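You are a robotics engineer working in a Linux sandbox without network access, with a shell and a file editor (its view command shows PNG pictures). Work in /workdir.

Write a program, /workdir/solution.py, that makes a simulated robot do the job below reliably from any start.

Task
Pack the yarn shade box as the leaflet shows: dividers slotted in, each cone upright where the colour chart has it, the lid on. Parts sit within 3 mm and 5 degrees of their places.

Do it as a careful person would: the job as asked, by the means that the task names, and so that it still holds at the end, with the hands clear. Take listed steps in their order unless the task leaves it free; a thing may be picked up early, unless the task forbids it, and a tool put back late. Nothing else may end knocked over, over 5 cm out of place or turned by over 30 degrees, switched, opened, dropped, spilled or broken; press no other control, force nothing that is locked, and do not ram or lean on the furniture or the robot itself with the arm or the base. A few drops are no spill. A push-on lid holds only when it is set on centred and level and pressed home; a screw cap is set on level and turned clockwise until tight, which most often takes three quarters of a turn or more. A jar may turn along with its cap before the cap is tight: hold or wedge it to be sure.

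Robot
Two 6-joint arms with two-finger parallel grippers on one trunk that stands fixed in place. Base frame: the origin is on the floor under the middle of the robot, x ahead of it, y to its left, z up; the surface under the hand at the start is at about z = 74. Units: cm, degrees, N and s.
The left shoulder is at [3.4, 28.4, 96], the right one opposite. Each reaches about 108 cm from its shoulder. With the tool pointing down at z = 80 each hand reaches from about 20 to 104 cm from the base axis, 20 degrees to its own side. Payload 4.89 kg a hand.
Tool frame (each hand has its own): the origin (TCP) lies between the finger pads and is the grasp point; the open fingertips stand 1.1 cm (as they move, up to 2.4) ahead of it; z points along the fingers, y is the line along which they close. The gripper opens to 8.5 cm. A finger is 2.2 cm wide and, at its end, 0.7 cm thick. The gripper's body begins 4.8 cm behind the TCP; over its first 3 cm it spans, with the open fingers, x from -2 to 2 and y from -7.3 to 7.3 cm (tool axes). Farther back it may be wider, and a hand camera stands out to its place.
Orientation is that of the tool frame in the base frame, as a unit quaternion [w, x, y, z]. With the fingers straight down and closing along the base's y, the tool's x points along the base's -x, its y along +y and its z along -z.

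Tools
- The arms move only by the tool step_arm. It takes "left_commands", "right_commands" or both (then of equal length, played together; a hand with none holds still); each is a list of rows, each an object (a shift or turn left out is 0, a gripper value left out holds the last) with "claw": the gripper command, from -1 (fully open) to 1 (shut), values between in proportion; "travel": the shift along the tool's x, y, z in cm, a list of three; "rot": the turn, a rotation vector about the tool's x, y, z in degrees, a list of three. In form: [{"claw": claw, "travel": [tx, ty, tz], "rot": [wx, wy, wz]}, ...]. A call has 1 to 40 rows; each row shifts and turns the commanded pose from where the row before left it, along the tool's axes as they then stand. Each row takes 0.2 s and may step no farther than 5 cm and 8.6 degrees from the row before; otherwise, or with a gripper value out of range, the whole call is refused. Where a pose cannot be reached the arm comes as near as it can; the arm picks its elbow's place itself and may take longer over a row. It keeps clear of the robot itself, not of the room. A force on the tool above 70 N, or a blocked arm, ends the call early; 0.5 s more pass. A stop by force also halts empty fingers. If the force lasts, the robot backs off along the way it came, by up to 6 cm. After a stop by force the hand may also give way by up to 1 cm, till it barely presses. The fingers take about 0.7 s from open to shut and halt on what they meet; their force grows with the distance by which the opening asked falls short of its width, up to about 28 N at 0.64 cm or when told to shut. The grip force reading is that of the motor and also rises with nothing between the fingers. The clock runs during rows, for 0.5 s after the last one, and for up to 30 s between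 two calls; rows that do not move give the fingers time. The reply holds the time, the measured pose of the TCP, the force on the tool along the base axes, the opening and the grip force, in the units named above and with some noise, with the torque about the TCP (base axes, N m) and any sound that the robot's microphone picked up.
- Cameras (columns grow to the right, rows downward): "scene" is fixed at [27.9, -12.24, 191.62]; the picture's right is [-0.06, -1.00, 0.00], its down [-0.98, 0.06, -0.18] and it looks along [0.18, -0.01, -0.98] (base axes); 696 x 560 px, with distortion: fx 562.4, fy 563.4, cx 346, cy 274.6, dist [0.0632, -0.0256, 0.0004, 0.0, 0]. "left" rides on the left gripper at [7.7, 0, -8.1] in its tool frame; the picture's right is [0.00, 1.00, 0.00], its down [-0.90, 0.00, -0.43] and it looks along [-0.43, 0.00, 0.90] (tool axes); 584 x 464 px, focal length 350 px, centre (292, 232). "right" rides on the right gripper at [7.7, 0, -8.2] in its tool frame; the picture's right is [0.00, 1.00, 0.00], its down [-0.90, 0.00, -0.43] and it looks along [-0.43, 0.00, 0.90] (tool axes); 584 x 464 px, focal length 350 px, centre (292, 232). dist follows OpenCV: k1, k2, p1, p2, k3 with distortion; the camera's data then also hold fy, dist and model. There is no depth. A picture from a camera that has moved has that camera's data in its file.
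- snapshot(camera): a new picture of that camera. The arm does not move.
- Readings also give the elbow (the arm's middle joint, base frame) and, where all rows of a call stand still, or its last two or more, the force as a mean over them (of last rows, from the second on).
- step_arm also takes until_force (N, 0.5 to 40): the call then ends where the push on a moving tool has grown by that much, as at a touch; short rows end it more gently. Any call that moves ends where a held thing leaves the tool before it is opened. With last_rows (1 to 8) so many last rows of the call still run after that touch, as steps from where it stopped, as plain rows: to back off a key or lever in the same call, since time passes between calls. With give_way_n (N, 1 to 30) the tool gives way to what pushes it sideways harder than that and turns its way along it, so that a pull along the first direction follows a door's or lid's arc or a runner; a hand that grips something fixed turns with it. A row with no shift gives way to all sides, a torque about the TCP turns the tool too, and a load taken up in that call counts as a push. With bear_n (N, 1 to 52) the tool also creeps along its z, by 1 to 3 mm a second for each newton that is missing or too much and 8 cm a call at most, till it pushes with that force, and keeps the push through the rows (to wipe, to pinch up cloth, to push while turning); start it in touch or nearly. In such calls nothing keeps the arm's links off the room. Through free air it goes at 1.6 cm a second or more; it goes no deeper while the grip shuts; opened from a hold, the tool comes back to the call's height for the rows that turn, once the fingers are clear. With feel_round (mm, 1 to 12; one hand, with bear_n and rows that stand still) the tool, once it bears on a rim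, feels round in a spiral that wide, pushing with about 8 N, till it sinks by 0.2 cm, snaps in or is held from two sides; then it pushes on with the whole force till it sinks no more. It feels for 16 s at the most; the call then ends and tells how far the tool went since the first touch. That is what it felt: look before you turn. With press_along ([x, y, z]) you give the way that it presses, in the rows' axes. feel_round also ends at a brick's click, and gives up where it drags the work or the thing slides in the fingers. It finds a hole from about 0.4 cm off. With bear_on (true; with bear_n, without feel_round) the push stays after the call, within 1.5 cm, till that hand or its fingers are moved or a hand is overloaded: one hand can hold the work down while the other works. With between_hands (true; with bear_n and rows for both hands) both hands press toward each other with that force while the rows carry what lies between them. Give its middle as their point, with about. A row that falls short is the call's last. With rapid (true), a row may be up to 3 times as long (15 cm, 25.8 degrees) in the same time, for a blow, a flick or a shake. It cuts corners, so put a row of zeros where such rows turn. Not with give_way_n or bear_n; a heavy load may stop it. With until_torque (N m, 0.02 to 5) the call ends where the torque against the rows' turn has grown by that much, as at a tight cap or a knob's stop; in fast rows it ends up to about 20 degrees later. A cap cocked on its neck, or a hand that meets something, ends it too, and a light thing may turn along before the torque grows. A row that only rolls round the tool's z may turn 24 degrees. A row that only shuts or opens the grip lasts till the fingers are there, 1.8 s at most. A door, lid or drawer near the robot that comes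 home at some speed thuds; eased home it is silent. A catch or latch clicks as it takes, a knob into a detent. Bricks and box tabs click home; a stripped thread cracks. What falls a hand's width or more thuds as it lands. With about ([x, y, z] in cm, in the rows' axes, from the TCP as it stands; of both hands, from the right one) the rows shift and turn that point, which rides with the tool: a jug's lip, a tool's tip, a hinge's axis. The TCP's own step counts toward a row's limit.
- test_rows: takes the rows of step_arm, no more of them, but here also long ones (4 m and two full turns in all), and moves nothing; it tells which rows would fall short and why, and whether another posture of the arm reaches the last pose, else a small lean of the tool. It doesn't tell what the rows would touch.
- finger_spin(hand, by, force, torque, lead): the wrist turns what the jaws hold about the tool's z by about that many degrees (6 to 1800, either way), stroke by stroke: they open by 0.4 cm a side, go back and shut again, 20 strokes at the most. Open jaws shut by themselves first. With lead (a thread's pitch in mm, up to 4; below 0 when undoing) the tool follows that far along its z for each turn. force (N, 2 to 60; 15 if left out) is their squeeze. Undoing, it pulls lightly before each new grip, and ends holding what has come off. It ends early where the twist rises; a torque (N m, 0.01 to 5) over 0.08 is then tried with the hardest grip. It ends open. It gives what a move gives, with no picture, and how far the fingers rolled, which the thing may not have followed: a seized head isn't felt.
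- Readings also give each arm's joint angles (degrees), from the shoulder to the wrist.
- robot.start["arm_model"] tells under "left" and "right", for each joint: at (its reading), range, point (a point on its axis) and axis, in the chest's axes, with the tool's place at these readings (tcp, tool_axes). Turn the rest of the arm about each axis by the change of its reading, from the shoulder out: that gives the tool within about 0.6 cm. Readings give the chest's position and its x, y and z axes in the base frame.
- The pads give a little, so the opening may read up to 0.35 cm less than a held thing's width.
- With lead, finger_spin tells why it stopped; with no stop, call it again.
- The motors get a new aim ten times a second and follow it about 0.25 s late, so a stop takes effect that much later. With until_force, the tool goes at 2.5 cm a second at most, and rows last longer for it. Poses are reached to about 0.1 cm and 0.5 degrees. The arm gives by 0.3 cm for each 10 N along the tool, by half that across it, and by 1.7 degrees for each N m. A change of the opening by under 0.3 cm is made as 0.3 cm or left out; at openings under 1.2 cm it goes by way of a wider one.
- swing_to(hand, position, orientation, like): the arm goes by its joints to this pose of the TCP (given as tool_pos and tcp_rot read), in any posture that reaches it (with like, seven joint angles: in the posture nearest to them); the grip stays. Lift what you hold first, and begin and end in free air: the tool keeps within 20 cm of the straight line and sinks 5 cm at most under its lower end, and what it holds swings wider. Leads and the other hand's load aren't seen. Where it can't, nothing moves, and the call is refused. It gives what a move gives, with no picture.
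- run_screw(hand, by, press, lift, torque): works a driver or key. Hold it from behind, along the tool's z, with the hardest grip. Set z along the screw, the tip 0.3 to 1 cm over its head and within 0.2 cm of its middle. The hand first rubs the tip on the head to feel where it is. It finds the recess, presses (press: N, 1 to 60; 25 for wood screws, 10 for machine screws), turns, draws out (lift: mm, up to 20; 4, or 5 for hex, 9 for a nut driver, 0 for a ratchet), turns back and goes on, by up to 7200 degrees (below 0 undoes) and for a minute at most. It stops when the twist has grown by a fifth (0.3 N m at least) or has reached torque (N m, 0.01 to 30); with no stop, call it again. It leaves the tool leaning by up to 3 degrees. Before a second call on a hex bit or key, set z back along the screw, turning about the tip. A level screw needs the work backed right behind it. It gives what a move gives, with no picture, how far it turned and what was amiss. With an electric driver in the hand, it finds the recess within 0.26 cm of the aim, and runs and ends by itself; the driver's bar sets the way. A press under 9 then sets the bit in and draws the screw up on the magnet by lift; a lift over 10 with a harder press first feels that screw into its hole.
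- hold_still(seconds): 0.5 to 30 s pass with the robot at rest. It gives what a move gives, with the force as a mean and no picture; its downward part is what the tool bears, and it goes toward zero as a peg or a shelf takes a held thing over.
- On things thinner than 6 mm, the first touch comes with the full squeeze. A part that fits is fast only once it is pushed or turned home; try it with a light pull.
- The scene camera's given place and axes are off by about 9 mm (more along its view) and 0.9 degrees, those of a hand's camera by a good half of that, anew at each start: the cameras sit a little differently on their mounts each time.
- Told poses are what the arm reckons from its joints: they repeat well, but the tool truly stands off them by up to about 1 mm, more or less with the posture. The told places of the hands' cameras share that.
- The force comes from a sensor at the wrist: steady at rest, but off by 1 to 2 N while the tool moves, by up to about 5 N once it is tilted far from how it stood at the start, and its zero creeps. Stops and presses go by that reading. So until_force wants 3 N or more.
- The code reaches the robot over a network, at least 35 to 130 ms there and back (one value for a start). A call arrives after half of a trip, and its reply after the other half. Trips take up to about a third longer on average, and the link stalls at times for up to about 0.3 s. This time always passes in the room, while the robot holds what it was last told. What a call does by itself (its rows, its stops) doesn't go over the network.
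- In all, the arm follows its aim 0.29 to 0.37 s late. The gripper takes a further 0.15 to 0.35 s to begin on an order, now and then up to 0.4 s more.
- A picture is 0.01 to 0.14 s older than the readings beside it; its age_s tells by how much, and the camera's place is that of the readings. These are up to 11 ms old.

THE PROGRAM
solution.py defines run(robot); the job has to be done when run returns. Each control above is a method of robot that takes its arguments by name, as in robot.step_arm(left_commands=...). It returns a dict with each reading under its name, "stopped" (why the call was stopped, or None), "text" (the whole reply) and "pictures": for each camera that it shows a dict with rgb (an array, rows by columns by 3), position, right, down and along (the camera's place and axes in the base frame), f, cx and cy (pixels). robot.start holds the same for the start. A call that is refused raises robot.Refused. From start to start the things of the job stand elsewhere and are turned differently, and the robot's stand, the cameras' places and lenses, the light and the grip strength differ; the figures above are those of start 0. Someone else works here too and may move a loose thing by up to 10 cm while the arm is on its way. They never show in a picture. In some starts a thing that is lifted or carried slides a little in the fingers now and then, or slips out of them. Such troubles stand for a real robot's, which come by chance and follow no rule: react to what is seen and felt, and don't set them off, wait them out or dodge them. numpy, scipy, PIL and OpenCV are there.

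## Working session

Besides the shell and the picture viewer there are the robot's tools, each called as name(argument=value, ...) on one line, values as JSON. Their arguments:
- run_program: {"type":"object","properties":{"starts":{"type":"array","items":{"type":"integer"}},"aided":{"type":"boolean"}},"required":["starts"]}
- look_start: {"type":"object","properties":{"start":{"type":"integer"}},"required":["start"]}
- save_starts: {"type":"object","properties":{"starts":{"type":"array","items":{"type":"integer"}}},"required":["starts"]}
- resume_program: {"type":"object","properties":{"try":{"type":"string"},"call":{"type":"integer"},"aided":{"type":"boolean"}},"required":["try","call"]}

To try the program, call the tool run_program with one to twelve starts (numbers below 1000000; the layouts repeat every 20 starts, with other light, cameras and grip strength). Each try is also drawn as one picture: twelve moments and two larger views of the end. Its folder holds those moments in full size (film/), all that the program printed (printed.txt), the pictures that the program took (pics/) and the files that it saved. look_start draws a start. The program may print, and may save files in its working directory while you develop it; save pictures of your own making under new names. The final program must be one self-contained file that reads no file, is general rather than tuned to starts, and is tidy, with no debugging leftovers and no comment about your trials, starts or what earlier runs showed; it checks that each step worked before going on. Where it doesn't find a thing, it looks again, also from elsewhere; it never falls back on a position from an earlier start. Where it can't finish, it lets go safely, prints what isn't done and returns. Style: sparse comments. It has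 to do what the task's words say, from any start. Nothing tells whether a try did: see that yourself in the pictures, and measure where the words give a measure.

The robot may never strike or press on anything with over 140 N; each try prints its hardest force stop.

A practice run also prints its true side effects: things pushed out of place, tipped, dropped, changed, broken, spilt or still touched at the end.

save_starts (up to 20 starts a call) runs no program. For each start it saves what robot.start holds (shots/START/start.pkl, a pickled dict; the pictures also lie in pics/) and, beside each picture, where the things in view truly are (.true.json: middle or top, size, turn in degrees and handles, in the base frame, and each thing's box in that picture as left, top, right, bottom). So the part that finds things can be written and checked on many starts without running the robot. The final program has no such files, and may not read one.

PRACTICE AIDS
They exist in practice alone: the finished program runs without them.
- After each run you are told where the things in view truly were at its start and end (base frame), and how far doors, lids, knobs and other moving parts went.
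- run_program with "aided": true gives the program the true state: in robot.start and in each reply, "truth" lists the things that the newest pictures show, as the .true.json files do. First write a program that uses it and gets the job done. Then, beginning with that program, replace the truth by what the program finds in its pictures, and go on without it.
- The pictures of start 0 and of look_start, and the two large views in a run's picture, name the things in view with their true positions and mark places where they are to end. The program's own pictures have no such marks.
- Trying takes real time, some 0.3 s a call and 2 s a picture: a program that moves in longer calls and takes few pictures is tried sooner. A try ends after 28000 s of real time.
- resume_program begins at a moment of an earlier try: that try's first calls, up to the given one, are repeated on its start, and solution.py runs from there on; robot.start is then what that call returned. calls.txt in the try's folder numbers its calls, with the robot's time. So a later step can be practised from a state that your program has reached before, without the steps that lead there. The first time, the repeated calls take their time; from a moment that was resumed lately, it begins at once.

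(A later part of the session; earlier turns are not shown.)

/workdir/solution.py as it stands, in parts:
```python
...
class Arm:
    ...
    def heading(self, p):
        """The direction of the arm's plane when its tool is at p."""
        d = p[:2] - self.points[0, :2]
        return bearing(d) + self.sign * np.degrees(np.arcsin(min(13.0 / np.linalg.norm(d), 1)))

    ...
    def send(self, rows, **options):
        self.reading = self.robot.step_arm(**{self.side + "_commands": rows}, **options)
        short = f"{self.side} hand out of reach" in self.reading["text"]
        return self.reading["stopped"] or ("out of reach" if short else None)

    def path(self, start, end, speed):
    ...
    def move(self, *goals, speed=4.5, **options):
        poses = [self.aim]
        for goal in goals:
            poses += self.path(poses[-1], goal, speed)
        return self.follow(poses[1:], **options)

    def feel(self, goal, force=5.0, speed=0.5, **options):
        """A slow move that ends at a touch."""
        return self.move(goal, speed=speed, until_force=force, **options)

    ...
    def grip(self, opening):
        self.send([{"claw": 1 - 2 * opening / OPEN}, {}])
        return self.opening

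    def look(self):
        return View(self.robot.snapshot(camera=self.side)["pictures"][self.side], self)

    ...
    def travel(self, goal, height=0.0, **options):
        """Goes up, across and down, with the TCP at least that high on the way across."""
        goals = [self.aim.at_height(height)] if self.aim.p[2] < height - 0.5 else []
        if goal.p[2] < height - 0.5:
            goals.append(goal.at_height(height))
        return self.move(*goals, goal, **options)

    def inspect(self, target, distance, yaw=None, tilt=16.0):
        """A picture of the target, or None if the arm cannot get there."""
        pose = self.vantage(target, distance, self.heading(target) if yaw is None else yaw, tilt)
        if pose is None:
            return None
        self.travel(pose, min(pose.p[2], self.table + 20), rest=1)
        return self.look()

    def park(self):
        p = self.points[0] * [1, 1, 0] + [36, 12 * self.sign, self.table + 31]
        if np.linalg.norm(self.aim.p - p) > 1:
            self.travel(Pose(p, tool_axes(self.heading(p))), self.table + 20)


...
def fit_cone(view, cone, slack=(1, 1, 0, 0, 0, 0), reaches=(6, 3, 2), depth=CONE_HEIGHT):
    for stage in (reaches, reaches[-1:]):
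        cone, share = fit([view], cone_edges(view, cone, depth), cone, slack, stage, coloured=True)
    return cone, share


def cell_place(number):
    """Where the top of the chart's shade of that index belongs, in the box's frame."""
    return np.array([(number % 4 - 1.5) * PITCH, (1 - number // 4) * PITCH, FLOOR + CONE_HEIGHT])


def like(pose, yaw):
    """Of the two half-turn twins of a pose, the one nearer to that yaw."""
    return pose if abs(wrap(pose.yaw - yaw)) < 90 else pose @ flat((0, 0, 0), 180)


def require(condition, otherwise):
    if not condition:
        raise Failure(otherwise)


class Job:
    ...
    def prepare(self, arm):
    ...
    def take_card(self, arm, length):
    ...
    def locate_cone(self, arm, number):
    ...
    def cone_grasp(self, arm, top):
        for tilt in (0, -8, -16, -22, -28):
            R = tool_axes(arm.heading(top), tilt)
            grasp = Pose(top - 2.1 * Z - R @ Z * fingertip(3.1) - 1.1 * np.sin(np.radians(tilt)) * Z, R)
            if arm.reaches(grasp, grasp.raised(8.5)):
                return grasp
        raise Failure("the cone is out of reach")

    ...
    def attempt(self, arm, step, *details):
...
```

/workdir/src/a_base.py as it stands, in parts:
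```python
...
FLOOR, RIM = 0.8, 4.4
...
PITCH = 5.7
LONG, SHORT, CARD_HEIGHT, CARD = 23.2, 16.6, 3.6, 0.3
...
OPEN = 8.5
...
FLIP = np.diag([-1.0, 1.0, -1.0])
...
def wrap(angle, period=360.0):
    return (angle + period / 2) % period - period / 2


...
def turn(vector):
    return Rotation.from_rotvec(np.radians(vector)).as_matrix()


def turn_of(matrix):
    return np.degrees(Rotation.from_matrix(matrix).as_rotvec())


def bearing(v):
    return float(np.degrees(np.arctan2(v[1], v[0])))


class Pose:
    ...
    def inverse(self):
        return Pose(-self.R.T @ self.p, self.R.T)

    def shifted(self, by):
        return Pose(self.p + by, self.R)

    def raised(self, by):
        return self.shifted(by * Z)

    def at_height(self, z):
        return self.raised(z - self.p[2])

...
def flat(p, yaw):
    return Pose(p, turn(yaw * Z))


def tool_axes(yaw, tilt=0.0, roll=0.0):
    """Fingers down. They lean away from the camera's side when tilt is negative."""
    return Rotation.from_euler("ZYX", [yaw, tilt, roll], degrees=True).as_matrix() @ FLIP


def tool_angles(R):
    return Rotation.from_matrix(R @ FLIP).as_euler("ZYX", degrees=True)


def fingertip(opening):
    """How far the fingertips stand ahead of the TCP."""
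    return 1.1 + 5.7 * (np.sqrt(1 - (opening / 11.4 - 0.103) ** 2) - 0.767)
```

```bash
cd /workdir; cat src/e_job.py src/z_debug.py build.sh; cat dev/lib.py dev/show.py dev/odd.py
```

```text
def cell_place(number):
    """Where the top of the chart's shade of that index belongs, in the box's frame."""
    return np.array([(number % 4 - 1.5) * PITCH, (1 - number // 4) * PITCH, FLOOR + CONE_HEIGHT])


def like(pose, yaw):
    """Of the two half-turn twins of a pose, the one nearer to that yaw."""
    return pose if abs(wrap(pose.yaw - yaw)) < 90 else pose @ flat((0, 0, 0), 180)


def require(condition, otherwise):
    if not condition:
        raise Failure(otherwise)


class Job:
    def __init__(self, robot):
        self.left, self.right = Arm(robot, "left"), Arm(robot, "right")
        self.box = None
        self.cards, self.cones, self.packed = [], [], []

    def spots(self, arm):
        return [np.array([x, y * arm.sign, arm.table + 4]) for x in (60, 48, 72) for y in (3, 32, -12)]

    def in_box(self, p, margin=0.0):
        return bool(np.all(np.abs(self.box.inverse()(p)[:2]) < np.array(BASE) + margin))

    def survey_box(self, arm):
        for spot in ([] if self.box is None else [self.box.p]) + self.spots(arm):
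            view = arm.inspect(spot, 46, tilt=8)
            box = view and find_box(view, spot, 26)
            if box:
                self.box = box if self.box is None else like(box, self.box.yaw)
                return
        raise Failure("the box was not found")

    def track_box(self, view):
        """Refines the box's pose from a close picture; False if it is no longer there."""
        for number in self.packed:
            view.hide(cone_hull(self.box(cell_place(number))))
        box, share = fit([view], RIM_EDGES, self.box.at_height(view.arm.table), (3, 3, 0.1, 0, 0, 10), (8, 3, 2))
        print("  box", (self.box.inverse() @ box).p, round(wrap(box.yaw - self.box.yaw), 2), round(share, 2), np.array(walls_seen(view, box)))
        if share < 0.6 or min(walls_seen(view, box)) < 1:
            return False
        self.box = level(box, view.arm.table)
        return True

    def prepare(self, arm):
        for _ in range(3):
            self.survey_box(arm)
            centre, heading = self.box.p + RIM * Z, arm.heading(self.box.p)
            across = heading + wrap(self.box.yaw + 90 - heading, 180)
            aside = 9 * turn(heading * Z) @ Y
            plan = [(across, -18, 0), (heading, 24, aside), (heading, 12, -aside), (heading - 85, 0, 0), (heading + 85, 0, 0)]
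            views = [arm.inspect(centre + shift, 29, yaw, tilt) for yaw, tilt, shift in sorted(plan, key=lambda p: p[0])]
            views = [view for view in views if view]
            mount, box, agreeing = calibrate(arm, views, self.box.at_height(arm.table))
            evidence = sum(label_evidence(view, box) for view in views)
            print(arm.side, "calibrated", mount.round(3), box.p.round(2), round(box.yaw, 2), round(agreeing, 2), round(evidence, 2))
            if agreeing > 0.75 and abs(evidence) > 0.4:
                arm.mount, arm.table = mount, box.p[2]
                self.box = box if evidence > 0 else box @ flat((0, 0, 0), 180)
                return
        raise Failure("the camera could not be calibrated")

    def locate_card(self, arm, length):
        """The nearest standing divider of that length, measured from its side."""
        for spot in [None] + [np.array([x, y, arm.table + 4]) for x, y in ((48, -33), (58, -28), (38, -33), (55, -45))]:
            if spot is not None:
                view = arm.inspect(spot, 36, yaw=0)
                self.cards = [c for c in find_cards(view, spot, 20) if not self.in_box(c[1].p, 1)] if view else []
                print("cards", [(n, c.p.round(2), round(c.yaw, 2)) for n, c in self.cards])
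            for entry in sorted((c for c in self.cards if c[0] == length), key=lambda c: c[1].p[0])[:1]:
                self.cards.remove(entry)
                card = entry[1]
                heading = arm.heading(card.p)
                view = arm.inspect(card.p, 24, heading + wrap(card.yaw + 90 - heading, 180), tilt=8)
                card = view and fit_card(view, card, length)
                if card:
                    return like(card, heading)
        raise Failure("no divider was found")

    def take_card(self, arm, length):
        card = self.locate_card(arm, length)
        grasp = Pose((fingertip(CARD) - 2.1) * Z, FLIP)
        arm.travel((card @ grasp).raised(4), arm.table + 15, opening=1.8, rest=1)
        near, share = fit([arm.look()], card_edges(length), card, (0, 3, 0, 0, 0, 5), (8, 3, 2))
        print("card", card.p, round(card.yaw, 2), "near", (card.inverse() @ near).p, round(near.yaw - card.yaw, 2), round(share, 2))
        require(share > 0.5, "the divider has moved")
        require(not arm.feel(near @ grasp, speed=1.0), "the fingers met something")
        arm.settle(near @ grasp, 0.06, 0.3, tries=1)
        require(0.1 < arm.grip(0) < 0.6, "the divider was missed")
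        held = arm.pose.inverse() @ near
        arm.feel(arm.aim.raised(2), force=15)
        return held

    def insert_card(self, length, place):
        arm = self.right
        held = self.take_card(arm, length)
        place = self.box.inverse() @ like(self.box @ place, arm.heading(self.box.p))
        for _ in range(3):
            lookout = self.box @ place @ Pose((-4.5 if length == LONG else -1.5, 0, 6.4)) @ held.inverse()
            arm.travel(lookout, arm.table + 13, rest=2)
            view = arm.look()
            require(arm.opening > 0.1, "the divider was dropped")
            card, share = fit([view], held_edge(view, view.tool @ held), view.tool @ held, (0, 1, 0, 0, 0, 5), (10, 4, 2))
            shift = card_shift(view, card, length)
            print("held", ((view.tool @ held).inverse() @ card).p, round(wrap(card.yaw - (view.tool @ held).yaw), 2), round(share, 2), shift)
            held = view.tool.inverse() @ card
            if shift is not None and abs(shift) > 0.12:
                held = held @ Pose(shift * X)
            view.hide(card([(x, y, z) for x in (-length / 2, 0) for y in (-0.3, 0.3) for z in (0, -CARD_HEIGHT)]))
            if self.track_box(view):
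                break
            self.survey_box(arm)
        goal = self.box @ place @ held.inverse()
        entry = CARD_HEIGHT
        arm.move(goal.raised(entry + 2.5))
        arm.settle(goal.raised(entry + 0.35))
        zero = arm.wrench

        def report(tag):
            e = goal.inverse() @ arm.pose
            w = np.r_[goal.R.T @ (arm.wrench - zero)[:3], goal.R.T @ (arm.wrench - zero)[3:]]
            print("  ", tag, arm.reading["stopped"], e.p.round(2), turn_of(e.R).round(2), w[:3].round(1), w[3:].round(2), arm.reading["time"])
            return abs(w[2]) > 1.0 or abs(w[4]) > 0.08
        report("hover")
        for depth in (0.22, 0.5):
            arm.follow([goal.raised(entry - depth)], rest=2)
            if report("probe"):
                for dy in (0.1, -0.1, 0.2, -0.2, 0.3, -0.3, 0):
                    arm.follow([goal.raised(entry - depth).nudged([0, dy, 0, 0, 0, 0])], rest=2)
                    if not report("wiggle"):
                        break
        stopped = arm.feel(goal.raised(-0.3), force=8, rest=2)
        report("down")
        arm.grip(1.8)
        arm.move(arm.aim.raised(6))
        arm.inspect(self.box.p + RIM * Z, 26, yaw=arm.heading(self.box.p) + wrap(goal.yaw + 90 - arm.heading(self.box.p), 180), tilt=-8)

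    def note_cones(self, view, centre, radius):
        """Updates the list of standing cones from a picture."""
        for top in find_discs(view, centre, radius, view.arm.table + CONE_HEIGHT, CORE_R):
            cone, share = fit_cone(view, Pose(top), reaches=(3, 2))
            shade = shade_of(view, cone.p)
            if shade is not None and not self.in_box(top):
                distance = np.linalg.norm(SHADES - shade, axis=1)
                print("  disc", cone.p, NAMES[distance.argmin()], round(distance.min(), 2), round(share, 2))
                if distance.min() < 0.25 and share > 0.6:
                    self.cones[distance.argmin()] = cone.p

    def locate_cone(self, arm, number):
        for spot in [np.array([x, y, arm.table + 4.0]) for x, y in ((42, 25), (42, 0), (62, 12), (80, 8), (80, 38), (60, 42), (42, 45), (62, -12))]:
            if number in self.cones:
                break
            view = arm.inspect(spot, 36, tilt=8)
            if view:
                self.note_cones(view, spot, 30)
        require(number in self.cones, "the cone was not found")
        return self.cones.pop(number)

    def cone_grasp(self, arm, top):
        for tilt in (0, -8, -16, -22, -28):
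            R = tool_axes(arm.heading(top), tilt)
            grasp = Pose(top - 2.1 * Z - R @ Z * fingertip(3.1) - 1.1 * np.sin(np.radians(tilt)) * Z, R)
            if arm.reaches(grasp, grasp.raised(8.5)):
                return grasp
        raise Failure("the cone is out of reach")

    def pack_cone(self, number):
        arm = self.left
        top = self.locate_cone(arm, number)
        grasp = self.cone_grasp(arm, top)
        arm.travel(grasp.raised(8.5), arm.table + 14, opening=5.2, rest=1)
        pose, share = fit_cone(arm.look(), Pose(top))
        print(NAMES[number], top, pose.p - top, round(share, 2), tool_angles(grasp.R))
        require(share > 0.6, "the cone has moved")
        grasp = grasp.shifted(pose.p - top)
        arm.move(grasp.raised(3))
        require(not arm.feel(grasp, speed=1.0, rest=1), "the fingers met something")
        near, share = fit_cone(arm.look(), pose)
        print("  near", near.p - pose.p, round(share, 2))
        require(share > 0.5, "the cone has moved")
        width = arm.grip(0)
        print("  width", width, arm.wrench)
        require(2.5 < width < 3.6, "the cone was missed")
        held = arm.pose.inverse() @ Pose(pose.p)
        tilt = tool_angles(grasp.R)[1]
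        for _ in range(3):
            R = tool_axes(arm.heading(self.box.p), tilt)
            arm.travel(Pose(self.box.p + 15 * Z + 1.5 * unit(R[:, 0] * [-1, -1, 0]), R), arm.table + 14.7, rest=1)
            view = arm.look()
            require(arm.opening > 1.2, "the cone was dropped")
            seen, share = fit_cone(view, view.tool @ held, (1, 1, 1, 8, 8, 0), (12, 6, 3, 2))
            print("  in hand", R.T @ (seen.p - (view.tool @ held).p), R.T @ turn_of(seen.R @ (view.tool @ held).R.T), round(share, 2), arm.opening)
            view.hide(cone_hull(seen.p))
            if self.track_box(view):
                break
            self.survey_box(arm)
        goal = Pose(self.box(cell_place(number)) - R @ held.p, R)
        arm.move(goal.at_height(arm.aim.p[2]), goal.raised(4.4))
        zero = arm.wrench
        stopped = arm.feel(goal.raised(-0.3), force=4, speed=1.0)
        print("  down", stopped, arm.pose.p - goal.p, arm.wrench - zero)
        arm.grip(4.2)
        arm.move(goal.raised(8), rest=1)
        view = arm.look()
        top = self.box(cell_place(number))
        pose, share = fit_cone(view, Pose(top), depth=2.4)
        print("  placed", pose.p - top, round(share, 2), arm.reading["time"])
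        self.packed.append(number)

    def locate_lid(self, arm):
        for spot in [np.array([x, y, arm.table + 6.0]) for x, y in ((72, -35), (60, -40), (75, -20), (50, -30))]:
            view = arm.inspect(spot, 44, tilt=0)
            lid = view and find_lid(view, spot, 26, arm.table)
            if lid:
                return lid
        raise Failure("the lid was not found")

    def close_box(self):
        arm, watcher = self.right, self.left
        watcher.park()
        view = arm.inspect(self.box.p + RIM * Z, 29, tilt=-10)
        require(self.track_box(view), "the box has moved")
        lid = self.locate_lid(arm)
        lid = like(lid, arm.heading(lid.p) + 90)
        grip = Pose((KNOB_TOP + fingertip(2.6) - 1.9) * Z, tool_axes(-90))
        arm.travel((lid @ grip).raised(7), arm.table + 18, opening=4.5, rest=1)
        near, share = fit([arm.look()], LID_EDGES, lid, LEVEL, (6, 3, 2), coloured=True)
        print("lid", lid.p, lid.yaw, near.p - lid.p, near.yaw - lid.yaw, share)
        require(share > 0.6, "the lid has moved")
        lid, grasp = near, near @ grip
        require(not arm.feel(grasp, speed=1.0, rest=1), "the fingers met something")
        print("width", arm.grip(0), arm.wrench)
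        held = arm.pose.inverse() @ lid
        arm.look()
        arm.move(grasp.raised(9), speed=2.5, rest=2)
        print("weight", arm.wrench)
        seat = like(self.box.raised(0.8), arm.heading(self.box.p) + 90)
        goal = seat @ held.inverse()
        clear = goal.raised(8.2).shifted(-7 * X)
        arm.move(Pose(clear.p, grasp.R), clear, goal.raised(8.2), speed=3, rest=2)
        view = arm.look()
        seen, share = fit([view], LID_EDGES, view.tool @ held, (1, 1, 1, 3, 3, 5), (10, 4, 2), coloured=True)
        e = (view.tool @ held).inverse() @ seen
        print("lid in hand", e.p, turn_of(e.R), share)
        view = watcher.inspect(self.box.p + 6 * Z, 48, yaw=-70, tilt=-28)
        arm.move(goal.raised(5), speed=2)
        arm.settle(goal.raised(4.0))
        watcher.look()
        zero = arm.wrench
        stopped = arm.feel(goal.raised(-0.9), force=8)
        print("lid down", stopped, arm.pose.p - goal.p, arm.wrench - zero)
        watcher.look()
        arm.grip(4.5)
        arm.move(arm.aim.raised(8))
        arm.park()
        watcher.look()
        watcher.park()
        arm.inspect(self.box.p + 6 * Z, 29)
        arm.park()

    def attempt(self, arm, step, *details):
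        for _ in range(3):
            try:
                return step(*details)
            except Failure as trouble:
                print("TROUBLE", trouble, arm.reading["time"])
                arm.look()
                arm.grip(min(arm.opening + 1.5, OPEN))
                arm.move(arm.aim.at_height(arm.table + 25), rest=1)
                arm.look()

    def run(self):
        self.cones = {}
        self.right.park()
        self.prepare(self.left)
        self.left.park()
        self.prepare(self.right)
        top = FLOOR + CARD_HEIGHT
        for y in (0.5, -0.5):
            self.attempt(self.right, self.insert_card, LONG, flat((0, y * PITCH, top), 0))
        for x in (-1, 0, 1):
            self.attempt(self.right, self.insert_card, SHORT, flat((x * PITCH, 0, top), 90))
        self.right.park()
        for number in range(12):
            self.attempt(self.left, self.pack_cone, number)
        self.attempt(self.right, self.close_box)


def run(robot):
    Job(robot).run()


_run, _look, _send = run, Arm.look, Arm.send
_views, _calls = [], []


def _dlook(self):
    import sys
    snap = self.robot.snapshot(camera=self.side)
    v = View(snap["pictures"][self.side], self)
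    f = sys._getframe(1)
    names = []
    while f and len(names) < 3:
        names.append(f.f_code.co_name); f = f.f_back
    _views.append(dict(side=self.side, tool=(v.tool.p, v.tool.R), opening=v.opening, mount=self.mount.copy(),
                       table=self.table, told=(v.told.p, v.told.R), where=names, time=self.reading["time"],
                       truth=snap.get("truth")))
    return v


def _dsend(self, rows, **options):
    s = _send(self, rows, **options)
    r = self.reading
    _calls.append({k: v for k, v in r.items() if k != "pictures"})
    extra = [l for l in r["text"].split("\n") if not l.startswith(("time", "left", "right", "chest"))]
    if s or extra:
        extra = [l for l in extra if "as much as was asked" not in l] + [l for l in r["text"].split("\n") if "out of reach" in l]
        if extra:
            print("   !!", r["time"], self.side, extra, self.pose.p, self.opening)
    return 'TOUCH' if s and 'as much as was asked' in s else s


Arm.look, Arm.send = _dlook, _dsend


def run(robot):
    import pickle, traceback, sys
    np.set_printoptions(suppress=True, linewidth=200, precision=3)
    out, sys.stdout = sys.stdout, open("log.txt", "w", buffering=1)
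    try:
        _run(robot)
    except Exception:
        traceback.print_exc(file=sys.stdout)
    finally:
        pickle.dump(dict(views=_views, calls=_calls), open("log.pkl", "wb"))
        sys.stdout = out
        print(open("log.txt").read().count("TROUBLE"), "troubles", "Traceback" in open("log.txt").read())
#!/bin/bash
cd /workdir
if [ "$1" = final ]; then cat src/[a-y]_*.py > solution.py; else cat src/[a-z]_*.py > solution.py; fi
python3 -c "import ast;ast.parse(open('solution.py').read())"
import sys,glob,json,pickle,time,os
sys.path.insert(0,'/workdir/dev')
for f in sorted(glob.glob('/workdir/src/[a-y]_*.py')): exec(compile(open(f).read(),f,'exec'))
from mont import mont
np.set_printoptions(suppress=True,linewidth=200,precision=3)
class FakeArm:
    def __init__(s,pose,opening,mount=None,table=74.0): s.pose=pose;s.opening=opening;s.mount=np.zeros(6) if mount is None else np.array(mount);s.table=table
CAM=Pose([7.7,0,-8.2],np.array([[0,1,0],[-.903,0,-.43],[-.43,0,.903]]).T)
def mkview(pic,opening=8.5,mount=None):
    told=Pose(pic['position'], np.array([pic[k] for k in ("right","down","along")]).T)
    return View(pic,FakeArm(told@CAM.inverse(),opening,mount))
def draw(v,items=(),gain=1.0,mask=True):
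    im=np.clip(v.rgb[...,::-1]*gain,0,255).astype(np.uint8).copy()
    if mask:
        c,_=cv2.findContours(v.clear,cv2.RETR_LIST,cv2.CHAIN_APPROX_SIMPLE); cv2.drawContours(im,c,-1,(255,0,255),1)
    for P in items:
        for u in np.atleast_2d(v.project(P)):
            if abs(u).max()<5000: cv2.circle(im,(int(u[0]*16),int(u[1]*16)),10,(0,0,255),-1,cv2.LINE_AA,4)
    return im
def loadrun(d):
    d=d if d.startswith('runs') else 'runs/'+d
    L=pickle.load(open(d+'/log.pkl','rb'))
    files=sorted(f for f in glob.glob(d+'/pics/*.png') if not os.path.basename(f).startswith('000_'))
    files.sort(key=lambda f:int(os.path.basename(f).split('_')[0]))
    for m,f in zip(L['views'],files): m['file']=f
    assert len(files)==len(L['views']),(len(files),len(L['views']))
    return L
def getview(L,i,mount=None):
    m=L['views'][i]; pic=json.load(open(m['file'][:-3]+'json')); pic['rgb']=cv2.imread(m['file'])[...,::-1]
    a=FakeArm(Pose(*m['tool']),m['opening'],m['mount'] if mount is None else mount,m['table']); a.side=m['side']
    return View(pic,a)
from lib import *
L=loadrun(sys.argv[1])
if len(sys.argv)==2:
    for i,m in enumerate(L['views']): print(i,m['side'][0],m['time'],'/'.join(m['where']),m['tool'][0],m['opening'])
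else:
    idx=[]
    for a in sys.argv[4:]:
        idx+=list(range(int(a.split(':')[0]),int(a.split(':')[1]))) if ':' in a else [int(a)]
    cv2.imwrite('dev/a.png',mont([L['views'][i]['file'] for i in idx],int(sys.argv[2]),float(sys.argv[3]),idx))
import re,sys,glob
num=lambda s:[float(x) for x in re.findall(r'-?\d+\.?\d*(?:e-?\d+)?',s)]
for f in sorted(glob.glob(f'runs/{sys.argv[1]}_start*/log.txt')):
    print('==',f)
    for n,l in enumerate(open(f)):
        l=l.rstrip(); t=l.strip(); v=num(t); odd=False
        if 'TROUBLE' in l or '!!' in l or t.startswith(('lid','Trace','File')) or 'Error' in l: odd=True
        if t.startswith('held'): odd=abs(v[1])>.15 or abs(v[3])>.6 or v[4]<.7 or len(v)<6 or abs(v[5])>.2
        if t.startswith('box'): odd=max(map(abs,v[:3]))>.25 or v[4]<.8
        if t.startswith('in hand'): odd=max(map(abs,v[:3]))>.15 or max(map(abs,v[3:6]))>1.5 or v[6]<.7
        if t.startswith('placed'): odd=max(map(abs,v[:2]))>.15 or v[3]<.6
        if t.startswith('near'): odd=max(map(abs,v[:2]))>.15 or v[3]<.7
        if t.startswith('down'): odd=abs(v[2])>.15
        if odd: print(n,l[:190])
```

View /workdir/start0/pics/000_scene.png

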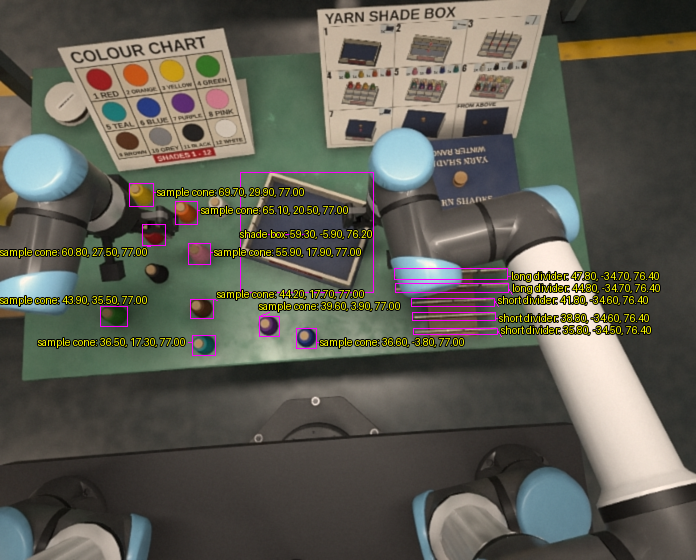

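```bash
cd /workdir; ls runs runs/007_start3 | head -60; cat runs/007_start4/log.txt | cut -c1-170 | head -150
```

```text
runs:
002_start1
003_start0
004_start0
005_start0
005_start1
005_start2
006_start0
006_start1
007_start2
007_start3
007_start4
007_start5
007_start6
007_start7

runs/007_start3:
calls.txt
film
film.png
log.pkl
log.txt
pics
printed.txt
solution.py
left calibrated [ 0.034  0.097 -0.39   0.062 -0.055 -0.011] [65.63 -0.6  74.02] 137.87 0.99 -1.0
right calibrated [ 0.047  0.163 -0.968  0.329  0.409  0.147] [65.64 -0.6  73.99] -42.21 1.0 1.0
cards [(23.2, array([ 60.3 , -34.21,  78.19]), 104.31), (23.2, array([ 63.21, -33.47,  78.19]), 104.34), (16.6, array([ 57.38, -34.92,  78.19]), 104.33), (16.6, array([ 5
card [ 60.287 -34.176  78.186] -75.73 near [ 0.    -0.031  0.   ] 0.04 0.97
held [ 0.    -0.092  0.   ] 0.22 0.97 0.05177425817808632
  box [ 0.005 -0.024 -0.007] 0.0 0.98 [1 2]
   hover None [ 0.02  0.05 -3.99] [-0.06 -0.04 -0.12] [0. 0. 0.] [0. 0. 0.] 82.6
   probe None [ 0.04  0.01 -3.47] [-0.3   0.3   0.25] [-0.1  0.7 -1.6] [-0.12  0.11 -0.06] 84.0
   wiggle None [ 0.01  0.06 -3.42] [-0.11  0.47  0.25] [ 0.9 -1.2 -1.9] [ 0.    0.23 -0.09] 85.3
   wiggle None [-0.01 -0.1  -3.32] [-0.02  0.07  0.25] [ 0.4  0.2 -0.3] [-0.03 -0.07 -0.05] 86.7
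   probe None [ 0.02 -0.05 -3.05] [-0.13  0.11  0.35] [ 0.8 -0.1  0.6] [-0.   -0.12 -0.02] 88.2
   wiggle None [ 0.07  0.06 -3.03] [-0.06 -0.04  0.25] [ 0.4 -0.9  0.5] [-0.02 -0.1  -0.04] 89.6
   wiggle None [ 0.06 -0.11 -3.02] [0.13 0.13 0.35] [0.5 0.5 0.6] [-0.1  -0.23 -0.05] 91.2
   wiggle None [-0.01  0.22 -3.06] [0.21 0.34 0.35] [ 0.4 -1.4  0.4] [-0.05 -0.07 -0.02] 92.5
   down stopped in row 9 (right hand): the force on the tool changed by as much as was asked; the commanded pose now lies on the row's line, as far along as the tool got 
card [ 63.117 -33.429  78.186] -75.67 near [ 0.    -0.061  0.   ] 0.0 0.99
held [-0.    -0.071 -0.   ] -0.11 1.0 0.04348267206189488
  box [0.007 0.03  0.015] -0.5 0.99 [1 2]
   hover None [ 0.01  0.03 -3.96] [-0.24  0.   -0.25] [0. 0. 0.] [0. 0. 0.] 130.4
   probe None [ 0.05  0.04 -3.36] [ 0.06 -0.48  0.15] [ 0.3 -0.1 -0.6] [ 0.05 -0.05 -0.04] 131.7
   probe None [ 0.04  0.02 -3.08] [ 0.06 -0.48  0.26] [ 0.  -0.1 -0.7] [-0.02  0.03 -0.01] 133.1
   down stopped in row 9 (right hand): the force on the tool changed by as much as was asked; the commanded pose now lies on the row's line, as far along as the tool got 
card [ 51.453 -36.478  78.186] -75.64 near [ 0.    -0.077  0.   ] 0.01 1.0
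held [-0.    -0.066  0.   ] -0.15 0.94 -0.07110956327165745
  box [-0.001  0.026  0.019] -0.04 0.94 [1 1]
   hover None [ 0.04 -0.03 -3.91] [0.03 0.23 0.03] [0. 0. 0.] [0. 0. 0.] 172.8
   probe None [ 0.03 -0.03 -3.4 ] [0.03 0.23 0.03] [0.3 0.2 0.3] [ 0.04 -0.03 -0.02] 174.1
   probe None [ 0.02 -0.03 -3.1 ] [0.03 0.23 0.03] [ 0.1 -0.2  0.5] [0.01 0.02 0.  ] 175.5
   down None [ 0.04 -0.02  0.02] [-0.03  0.08  0.03] [ 1.4  0.2 -5.9] [-0.03  0.26  0.  ] 178.0
card [ 54.346 -35.782  78.186] -75.69 near [ 0.    -0.029  0.   ] 0.02 1.0
held [-0.    -0.002  0.   ] -0.07 0.94 -0.1421994039258755
  box [0.038 0.03  0.022] 0.02 0.97 [2 1]
   hover None [-0.01 -0.01 -3.94] [-0.05 -0.11 -0.25] [0. 0. 0.] [0. 0. 0.] 216.2
   probe None [-0.01 -0.01 -3.4 ] [0.22 0.13 0.11] [ 0.  -0.1 -0. ] [-0.   -0.    0.01] 217.6
   probe None [ 0.01 -0.03 -3.1 ] [0.22 0.13 0.11] [ 0.3 -0.1 -0.1] [-0.01 -0.    0.02] 218.9
   down stopped in row 9 (right hand): the force on the tool changed by as much as was asked; the commanded pose now lies on the row's line, as far along as the tool got 
card [ 57.281 -34.995  78.186] -75.72 near [ 0.    -0.041  0.   ] -0.05 1.0
held [ 0.    -0.037  0.   ] -0.04 0.94 -0.09783549438171098
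  box [-0.031  0.051 -0.002] -0.01 0.92 [1 1]
   hover None [-0.01  0.01 -3.93] [-0.   -0.    0.08] [0. 0. 0.] [0. 0. 0.] 254.5
   probe None [-0.04 -0.02 -3.39] [0.1  0.05 0.08] [-0.1  0.2 -0.4] [ 0.04  0.03 -0.02] 255.9
   probe None [-0.01 -0.01 -3.07] [0.1  0.05 0.08] [0.1 0.2 0.3] [ 0.02 -0.04 -0.  ] 257.2
   down stopped in row 9 (right hand): the force on the tool changed by as much as was asked; the commanded pose now lies on the row's line, as far along as the tool got 
  disc [52.65  20.248 80.02 ] black 0.03 0.96
  disc [60.008 22.638 80.02 ] green 0.11 0.95
  disc [70.62  23.517 80.02 ] white 0.02 0.89
  disc [60.425 33.943 80.02 ] orange 0.14 1.0
  disc [55.43  41.294 80.02 ] purple 0.11 0.98
  disc [ 53.34  -27.106  80.02 ] brown 0.34 0.33
  disc [ 57.457 -26.331  80.02 ] brown 0.35 0.37
  disc [52.662 20.207 80.02 ] black 0.02 0.99
  disc [85.821  1.821 80.02 ] blue 0.05 0.98
  disc [52.684 20.254 80.02 ] black 0.1 0.97
  disc [60.003 22.666 80.02 ] green 0.03 0.96
  disc [70.581 23.548 80.02 ] white 0.0 0.82
  disc [77.9   25.485 80.02 ] red 0.05 0.98
  disc [60.43  33.962 80.02 ] orange 0.05 0.99
red [77.9   25.485 80.02 ] [-0.029  0.026  0.   ] 0.97 [-2.786  0.     0.   ]
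  near [-0.012  0.005  0.   ] 0.93
  width 3.15 [ 0.13  0.19  0.25 -0.03  0.01 -0.02]
  in hand [-0.058  0.08   0.077] [0.064 0.785 0.008] 0.9 3.15
  box [ 0.007 -0.053  0.022] 0.09 1.0 [1 2]
  down TOUCH [ 0.064  0.005 -0.03 ] [-0.1  -0.2   1.2  -0.02  0.    0.01]
  placed [0.074 0.084 0.   ] 0.98 303.2
orange [60.43  33.962 80.02 ] [-0.045  0.043  0.   ] 0.93 [5.266 0.    0.   ]
  near [ 0.004 -0.003  0.   ] 0.93
  width 3.15 [ 0.36 -0.06  0.11  0.02  0.08  0.  ]
  in hand [-0.079  0.077  0.073] [0.087 0.9   0.002] 0.91 3.15
  box [-0.017 -0.003 -0.021] 0.0 1.0 [1 2]
  down TOUCH [ 0.047  0.021 -0.   ] [ 0.4  -0.3   1.1   0.06  0.03  0.  ]
  placed [0.085 0.088 0.   ] 0.87 324.4
  disc [52.641 20.271 80.02 ] black 0.04 0.97
  disc [59.987 22.669 80.02 ] green 0.07 0.94
  disc [70.591 23.555 80.02 ] white 0.05 0.86
  disc [55.403 41.325 80.02 ] purple 0.11 0.96
  disc [52.649 20.215 80.02 ] black 0.02 1.0
  disc [85.802  1.802 80.02 ] blue 0.04 0.98
  disc [52.668 20.24  80.02 ] black 0.08 0.97
  disc [59.987 22.647 80.02 ] green 0.04 0.95
  disc [70.564 23.541 80.02 ] white 0.01 0.73
  disc [85.786  1.82  80.02 ] blue 0.05 0.98
  disc [86.944 20.229 80.02 ] yellow 0.07 0.94
yellow [86.944 20.229 80.02 ] [-0.056  0.026  0.   ] 0.96 [-6.131  0.     0.   ]
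  near [0.011 0.003 0.   ] 0.93
  width 3.15 [ 0.49  0.24  0.07 -0.07  0.06 -0.01]
  in hand [-0.044  0.065  0.038] [ 0.1    0.712 -0.001] 0.91 3.15
  box [-0.007  0.005 -0.009] -0.01 1.0 [1 2]
  down TOUCH [-0.005  0.059 -0.02 ] [-0.1   0.4   0.9  -0.02 -0.04 -0.01]
  placed [-0.003  0.098  0.   ] 0.95 358.6
green [59.987 22.647 80.02 ] [0.006 0.058 0.   ] 0.95 [-6.619  0.     0.   ]
  near [-0.007 -0.035  0.   ] 0.93
  width 3.15 [ 0.21  0.06  0.04 -0.06  0.04 -0.01]
  in hand [-0.084 -0.075  0.08 ] [-0.117  0.833 -0.001] 0.9 3.15
  box [ 0.024 -0.02  -0.016] 0.0 1.0 [1 2]
  down TOUCH [0.    0.006 0.001] [ 0.2  -0.6   0.9   0.04  0.02  0.  ]
  placed [-0.037 -0.081  0.   ] 0.94 379.6
  disc [52.632 20.257 80.02 ] black 0.03 0.97
  disc [70.599 23.534 80.02 ] white 0.02 0.88
  disc [55.421 41.312 80.02 ] purple 0.1 0.98
  disc [52.677 20.206 80.02 ] black 0.02 1.0
  disc [85.816  1.833 80.02 ] blue 0.06 0.98
  disc [52.689 20.259 80.02 ] black 0.05 0.96
  disc [70.585 23.562 80.02 ] white 0.05 0.83
  disc [85.79  1.84 80.02] blue 0.1 0.96
  disc [70.549 23.579 80.02 ] white 0.09 0.93
  disc [72.367 39.037 80.02 ] brown 0.03 1.0
  disc [88.638 40.866 80.02 ] teal 0.04 0.99
  disc [79.316 43.277 80.02 ] pink 0.04 0.94
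  disc [69.117 52.364 80.02 ] grey 0.03 0.87
  disc [91.387 62.973 80.02 ] pink 0.32 0.29
teal [88.638 40.866 80.02 ] [-0.     0.037  0.   ] 0.97 [8.263 0.    0.   ]
  near [-0.013  0.011  0.   ] 0.9
  width 3.08 [-0.16  0.2   0.   -0.01 -0.01 -0.01]
  in hand [-0.058  0.013  0.072] [-0.039  0.754 -0.   ] 0.9 3.08
  box [ 0.001  0.021 -0.031] 0.0 1.0 [0 2]
  in hand [-0.069  0.013  0.084] [ 0.003  0.766 -0.001] 0.9 3.08
  box [-0.02   0.007 -0.007] -0.01 1.0 [0 2]
  in hand [-0.065  0.014  0.082] [-0.015  0.78  -0.002] 0.88 3.08
  box [ 0.012 -0.001 -0.016] 0.01 1.0 [0 2]
  down TOUCH [-0.118 -0.038 -0.01 ] [-0.3  -0.2   0.8   0.04 -0.06 -0.02]
  placed [-0.131 -0.026  0.   ] 0.95 436.2
blue [85.79  1.84 80.02] [-0.015 -0.008  0.   ] 1.0 [-18.347   0.      0.   ]
  near [-0.008  0.005  0.   ] 0.94
  width 3.12 [ 0.    0.18  0.39 -0.04 -0.01  0.01]
  in hand [-0.065 -0.129  0.043] [-0.543  0.827  0.003] 0.86 3.12
  box [ 0.002  0.011 -0.021] 0.01 1.0 [0 2]
  in hand [-0.065 -0.136  0.045] [-0.591  0.812  0.002] 0.86 3.12
  box [ 0.02   0.018 -0.008] 0.02 1.0 [1 2]
  down TOUCH [ 0.045 -0.056 -0.021] [ 0.   -0.4   0.4   0.   -0.01  0.01]
  placed [ 0.011 -0.14   0.   ] 0.97 462.6
purple [55.421 41.312 80.02 ] [-0.057  0.031  0.   ] 0.99 [14.449  0.     0.   ]
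  near [0.001 0.005 0.   ] 0.93
  width 3.12 [ 0.07  0.25  0.31  0.01  0.04 -0.01]
  in hand [-0.087  0.048  0.081] [0.488 0.79  0.001] 0.85 3.12
  box [-0.015 -0.025 -0.021] 0.01 1.0 [0 2]
  in hand [-0.088  0.049  0.087] [0.571 0.795 0.   ] 0.87 3.12
  box [-0.039  0.012 -0.027] 0.01 1.0 [0 2]
  in hand [-0.086  0.048  0.081] [0.599 0.81  0.   ] 0.84 3.12
  box [-0.044 -0.002  0.008] 0.02 1.0 [1 2]
  down TOUCH [-0.039 -0.027  0.04 ] [ 0.1  -0.1   1.    0.   -0.03 -0.01]
  placed [-0.026 -0.03   0.   ] 0.92 497.3
pink [79.316 43.277 80.02 ] [0.039 0.035 0.   ] 0.95 [11.209  0.     0.   ]
  near [-0.025  0.006  0.   ] 0.87
  width 3.12 [ 0.07  0.32  0.13 -0.04  0.03 -0.02]
  in hand [-0.05   0.082  0.046] [ 0.183  0.918 -0.004] 0.82 3.12
  box [-0.008  0.019 -0.01 ] -0.02 1.0 [1 2]
  down TOUCH [-0.055  0.055 -0.03 ] [-0.1  -0.2   1.1   0.   -0.07  0.  ]
  placed [-0.038  0.115  0.   ] 0.92 520.3
brown [72.367 39.037 80.02 ] [-0.032  0.031  0.   ] 1.0 [8.727 0.    0.   ]
  near [ 0.032 -0.001  0.   ] 0.93
```

```bash
cd /workdir; cat runs/007_start3/log.txt | cut -c1-200 | head -24; python3 - <<'E'
import pickle
L=pickle.load(open('runs/007_start3/log.pkl','rb'))
for i in (14,15,16,17,18):
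    v=L['views'][i]; print(i,v['where'],v['time'])
v=L['views'][17]
for t in v['truth']: print(t)
E
grep -n "left the tool" -r runs/*/log.txt | cut -c1-260; cat runs/007_start3/printed.txt | tail -20 | cut -c1-400
```

```text
left calibrated [-0.334  0.61  -0.438 -0.326 -0.069 -0.272] [60.1  -8.04 73.94] 90.09 0.99 -1.0
right calibrated [ 0.299  0.166 -0.838 -0.065 -0.527 -0.517] [60.22 -7.99 74.03] -89.88 1.0 1.0
cards [(23.2, array([ 51.71, -37.2 ,  78.23]), 88.85), (23.2, array([ 54.71, -37.26,  78.23]), 88.85), (16.6, array([ 48.71, -37.16,  78.23]), 88.77), (16.6, array([ 45.71, -37.  ,  78.23]), 88.85), (
card [ 51.74  -37.215  78.225] -91.16 near [ 0.    -0.047  0.   ] -0.05 0.98
held [ 0.     0.034 -0.   ] 0.28 0.94 0.0745069579913184
  box [-0.025 -0.044  0.003] 0.01 0.99 [1 2]
   !! 78.1 right ['stopped in row 5 (right hand): the held thing left the tool; the commanded pose is now the measured one'] [63.11 -8.1  84.86] 0.0
   hover None [-0.01  0.04 -4.01] [0.41 0.08 0.41] [0. 0. 0.] [0. 0. 0.] 83.4
   probe None [ 0.01 -0.09 -3.34] [-0.08 -0.41 -0.08] [0.1 0.1 0.3] [-0.02 -0.01 -0.01] 84.7
   probe None [-0.02 -0.06 -3.04] [-0.08 -0.41 -0.08] [ 0.3 -0.1  0.3] [-0.02 -0.06 -0.  ] 85.9
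   down stopped in row 7 (right hand): the force on the tool changed by as much as was asked; the commanded pose now lies on the row's line, as far along as the tool got [-0.01 -0.01 -0.65] [-0.08 -0.
card [ 54.741 -37.287  78.225] -91.11 near [ 0.    -0.018  0.   ] -0.07 0.98
held [ 0.     0.065 -0.   ] 0.05 0.91 0.06547581281224513
  box [ 0.014 -0.001  0.023] 0.02 0.91 [1 2]
   hover None [-0.03 -0.   -3.89] [0.   0.   0.22] [0. 0. 0.] [0. 0. 0.] 125.4
   probe None [-0.01 -0.   -3.41] [ 0.    0.49 -0.11] [-0.7  0.5 -2.3] [-0.    0.08 -0.01] 126.7
   wiggle None [ 0.    0.08 -3.4 ] [ 0.08  0.08 -0.02] [-0.4 -0.5 -0.5] [0.05 0.05 0.09] 128.0
   probe None [ 0.   -0.02 -3.1 ] [ 0.08 -0.08 -0.11] [ 0.1  0.7 -0.5] [-0.01 -0.06  0.05] 129.2
   down stopped in row 9 (right hand): the force on the tool changed by as much as was asked; the commanded pose now lies on the row's line, as far along as the tool got [-0.01 -0.04 -0.01] [ 0.   -0.
card [ 42.807 -37.066  78.225] -91.05 near [ 0.    -0.009  0.   ] -0.02 1.0
held [ 0.    -0.025  0.   ] -0.11 1.0 -0.04584729141657833
  box [-0.075  0.098  0.001] 0.26 1.0 [1 1]
   hover None [ 0.   -0.02 -3.88] [ 0.03  0.26 -0.18] [0. 0. 0.] [0. 0. 0.] 167.2
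   probe None [ 0.01 -0.01 -3.37] [ 0.03  0.26 -0.18] [-0.4 -0.   0.2] [-0.01  0.09 -0.  ] 168.5
14 ['take_card', 'insert_card', 'attempt'] 61.8
15 ['insert_card', 'attempt', 'run'] 76.5
16 ['inspect', 'insert_card', 'attempt'] 96.2
17 ['inspect', 'locate_card', 'take_card'] 99.2
18 ['take_card', 'insert_card', 'attempt'] 104.4
{'name': 'shade box', 'centre': [60.1, -8.0, 76.2], 'size': [25.1, 19.4, 4.4], 'yaw': -90.0, 'tilt': 0, 'foot_top_z': [74.0, 78.4]}
{'name': 'long divider', 'centre': [61.1, -10.2, 77.0], 'size': [23.2, 0.3, 3.6], 'yaw': 90.0, 'tilt': 90, 'foot_top_z': [74.8, 79.1]}
{'name': 'long divider', 'centre': [54.6, -37.3, 76.4], 'size': [23.2, 0.3, 3.6], 'yaw': -91.0, 'tilt': 0, 'foot_top_z': [74.6, 78.2]}
{'name': 'short divider', 'centre': [42.6, -37.0, 76.4], 'size': [16.6, 0.3, 3.6], 'yaw': -91.0, 'tilt': 0, 'foot_top_z': [74.6, 78.2]}
{'name': 'short divider', 'centre': [45.6, -37.1, 76.4], 'size': [16.6, 0.3, 3.6], 'yaw': -91.0, 'tilt': 0, 'foot_top_z': [74.6, 78.2]}
{'name': 'short divider', 'centre': [48.6, -37.2, 76.4], 'size': [16.6, 0.3, 3.6], 'yaw': -91.0, 'tilt': 0, 'foot_top_z': [74.6, 78.2]}
{'name': 'sample cone', 'centre': [58.0, 40.9, 77.0], 'size': [4.1, 4.1, 6.0], 'yaw': -96.0, 'tilt': 0, 'foot_top_z': [74.0, 80.0]}
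{'name': 'sample cone', 'centre': [54.6, 13.4, 77.0], 'size': [4.1, 4.1, 6.0], 'yaw': 151.0, 'tilt': 0, 'foot_top_z': [74.0, 80.0]}
{'name': 'sample cone', 'centre': [65.3, 18.1, 77.0], 'size': [4.1, 4.1, 6.0], 'yaw': -53.0, 'tilt': 0, 'foot_top_z': [74.0, 80.0]}
{'name': 'sample cone', 'centre': [53.4, 31.5, 77.0], 'size': [4.1, 4.1, 6.0], 'yaw': -104.0, 'tilt': 0, 'foot_top_z': [74.0, 80.0]}
{'name': 'sample cone', 'centre': [75.9, 4.3, 77.0], 'size': [4.1, 4.1, 6.0], 'yaw': 156.0, 'tilt': 0, 'foot_top_z': [74.0, 80.0]}
{'name': 'sample cone', 'centre': [63.3, 25.1, 77.0], 'size': [4.1, 4.1, 6.0], 'yaw': -95.0, 'tilt': 0, 'foot_top_z': [74.0, 80.0]}
{'name': 'sample cone', 'centre': [42.8, 6.2, 77.0], 'size': [4.1, 4.1, 6.0], 'yaw': -175.0, 'tilt': 0, 'foot_top_z': [74.0, 80.0]}
{'name': 'sample cone', 'centre': [47.9, 23.0, 77.0], 'size': [4.1, 4.1, 6.0], 'yaw': 151.0, 'tilt': 0, 'foot_top_z': [74.0, 80.0]}
{'name': 'sample cone', 'centre': [77.7, 13.4, 77.0], 'size': [4.1, 4.1, 6.0], 'yaw': -9.0, 'tilt': 0, 'foot_top_z': [74.0, 80.0]}
{'name': 'sample cone', 'centre': [71.7, 33.3, 77.0], 'size': [4.1, 4.1, 6.0], 'yaw': -50.0, 'tilt': 0, 'foot_top_z': [74.0, 80.0]}
runs/007_start2/log.txt:114:   !! 419.1 left ['stopped in row 10 (left hand): the held thing left the tool; the commanded pose is now the measured one'] [48.19 24.89 89.  ] 0.0
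runs/007_start3/log.txt:7:   !! 78.1 right ['stopped in row 5 (right hand): the held thing left the tool; the commanded pose is now the measured one'] [63.11 -8.1  84.86] 0.0
0 troubles False
```

```bash
cd /workdir/dev; python3 show.py 007_start3 | sed -n 1,22p | cut -c1-110; cd ..; python3 dev/show.py 007_start3 2 1.0 12 13 16 17
```

```text
Traceback (most recent call last):
  File "/workdir/dev/show.py", line 2, in <module>
    L=loadrun(sys.argv[1])
  File "/workdir/dev/lib.py", line 22, in loadrun
    L=pickle.load(open(d+'/log.pkl','rb'))
                  ~~~~^^^^^^^^^^^^^^^^^^^
FileNotFoundError: [Errno 2] No such file or directory: 'runs/007_start3/log.pkl'
```

View /workdir/dev/a.png

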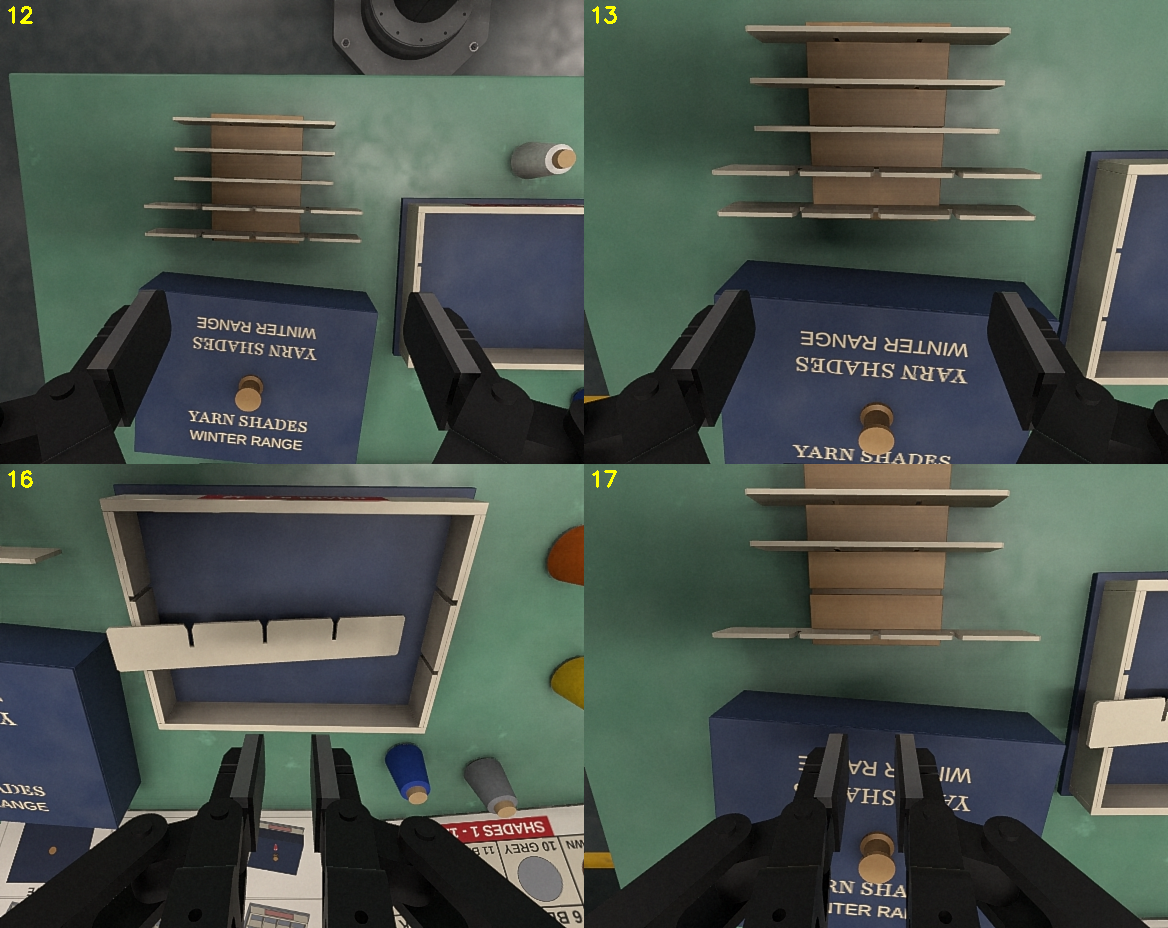

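```bash
cd /workdir; cp -r src src_draft; python3 - <<'E'
import re
s=open('src/a_base.py').read()
old=s[s.index('def tool_axes'):s.index('def fingertip')]
new='''def tool_axes(yaw, tilt=0.0, roll=0.0):
    """Fingers down, then leaning. The camera's side goes down when tilt is negative."""
    return turn(yaw * Z) @ turn([roll, tilt, 0]) @ FLIP


def tool_angles(R):
    *_, z, w = Rotation.from_matrix(R @ FLIP).as_quat()
    yaw = 2 * bearing([w, z])
    roll, tilt, _ = turn_of(turn(-yaw * Z) @ R @ FLIP)
    return np.array([wrap(yaw), tilt, roll])


'''
open('src/a_base.py','w').write(s.replace(old,new))
E
cat > dev/collect_tail.py <<'E'


def _hunt_views(arm, p, tag):
    arm.grip(OPEN)
    p = np.r_[p[:2], arm.table + 3]
    h = arm.heading(p)
    print("HUNT", tag, p, len(_views))
    for yaw, tilt in ((h - 70, -15), (h, 16), (h + 70, -15)):
        arm.inspect(p, 32, yaw, tilt)


def _drop_on(arm, goals, fraction, opening):
    poses = [arm.aim]
    for g in goals:
        poses += arm.path(poses[-1], g, 4.5)
    poses = poses[1:]
    k = min(int(fraction * len(poses)), len(poses) - 1)
    rows = []
    for pose in poses[:40]:
        step = arm.aim.inverse() @ pose
        rows.append({"travel": step.p.tolist(), "rot": turn_of(step.R).tolist()})
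        arm.aim = pose
    rows[max(k - 1, 0)]["claw"] = 1 - 2 * opening / OPEN
    arm.send(rows)
    arm.aim = arm.pose
    return poses[k].p


def _run(robot):
    job = Job(robot)
    job.cones = {}
    job.right.park(); job.prepare(job.left); job.left.park(); job.prepare(job.right)
    rng = np.random.default_rng(int(abs(job.box.p[0]) * 1000))
    top = FLOOR + CARD_HEIGHT
    plan = [(LONG, flat((0, y * PITCH, top), 0)) for y in (0.5, -0.5)] + [(SHORT, flat((x * PITCH, 0, top), 90)) for x in (-1, 0, 1)]
    good = MODE(rng)
    arm = job.right
    for n, (length, place) in enumerate(plan):
        if n < good:
            job.attempt(arm, job.insert_card, length, place)
            continue
        try:
            held = job.take_card(arm, length)
        except Failure as f:
            print("TROUBLE", f); arm.grip(3); arm.move(arm.aim.at_height(arm.table + 20)); continue
        place = like(job.box @ place, arm.heading(job.box.p))
        goal = (place @ held.inverse()).at_height(arm.table + 13)
        p = _drop_on(arm, [arm.aim.at_height(arm.table + 13), goal], rng.uniform(0.2, 1.1), 2.0)
        _hunt_views(arm, p, f"card {length} placed {good}")
    if good < 5:
        return
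    arm.park()
    arm = job.left
    for number in range(12):
        if rng.random() < 0.35:
            job.attempt(arm, job.pack_cone, number)
            continue
        try:
            top = job.locate_cone(arm, number)
            grasp = job.cone_grasp(arm, top)
            arm.travel(grasp.raised(8.5), arm.table + 14, opening=5.2, rest=1)
            pose, share = fit_cone(arm.look(), Pose(top))
            require(share > 0.6, "moved")
            grasp = grasp.shifted(pose.p - top)
            require(not arm.feel(grasp, speed=1.0, rest=1), "met")
            require(2.5 < arm.grip(0) < 3.6, "missed")
        except Failure as f:
            print("TROUBLE", f); arm.grip(5); arm.move(arm.aim.at_height(arm.table + 20)); continue
        goal = Pose(job.box(cell_place(number)), grasp.R).at_height(arm.table + 14.7)
        p = _drop_on(arm, [arm.aim.at_height(arm.table + 14.7), goal], rng.uniform(0.35, 1.0), 6.0)
        _hunt_views(arm, p, f"cone {number} packed {job.packed}")
E
cat src/[a-z]_*.py dev/collect_tail.py > solution.py; echo "MODE = lambda rng: 5" >> solution.py; python3 -c "import ast;ast.parse(open('solution.py').read())"
```

```text
(no output)
```

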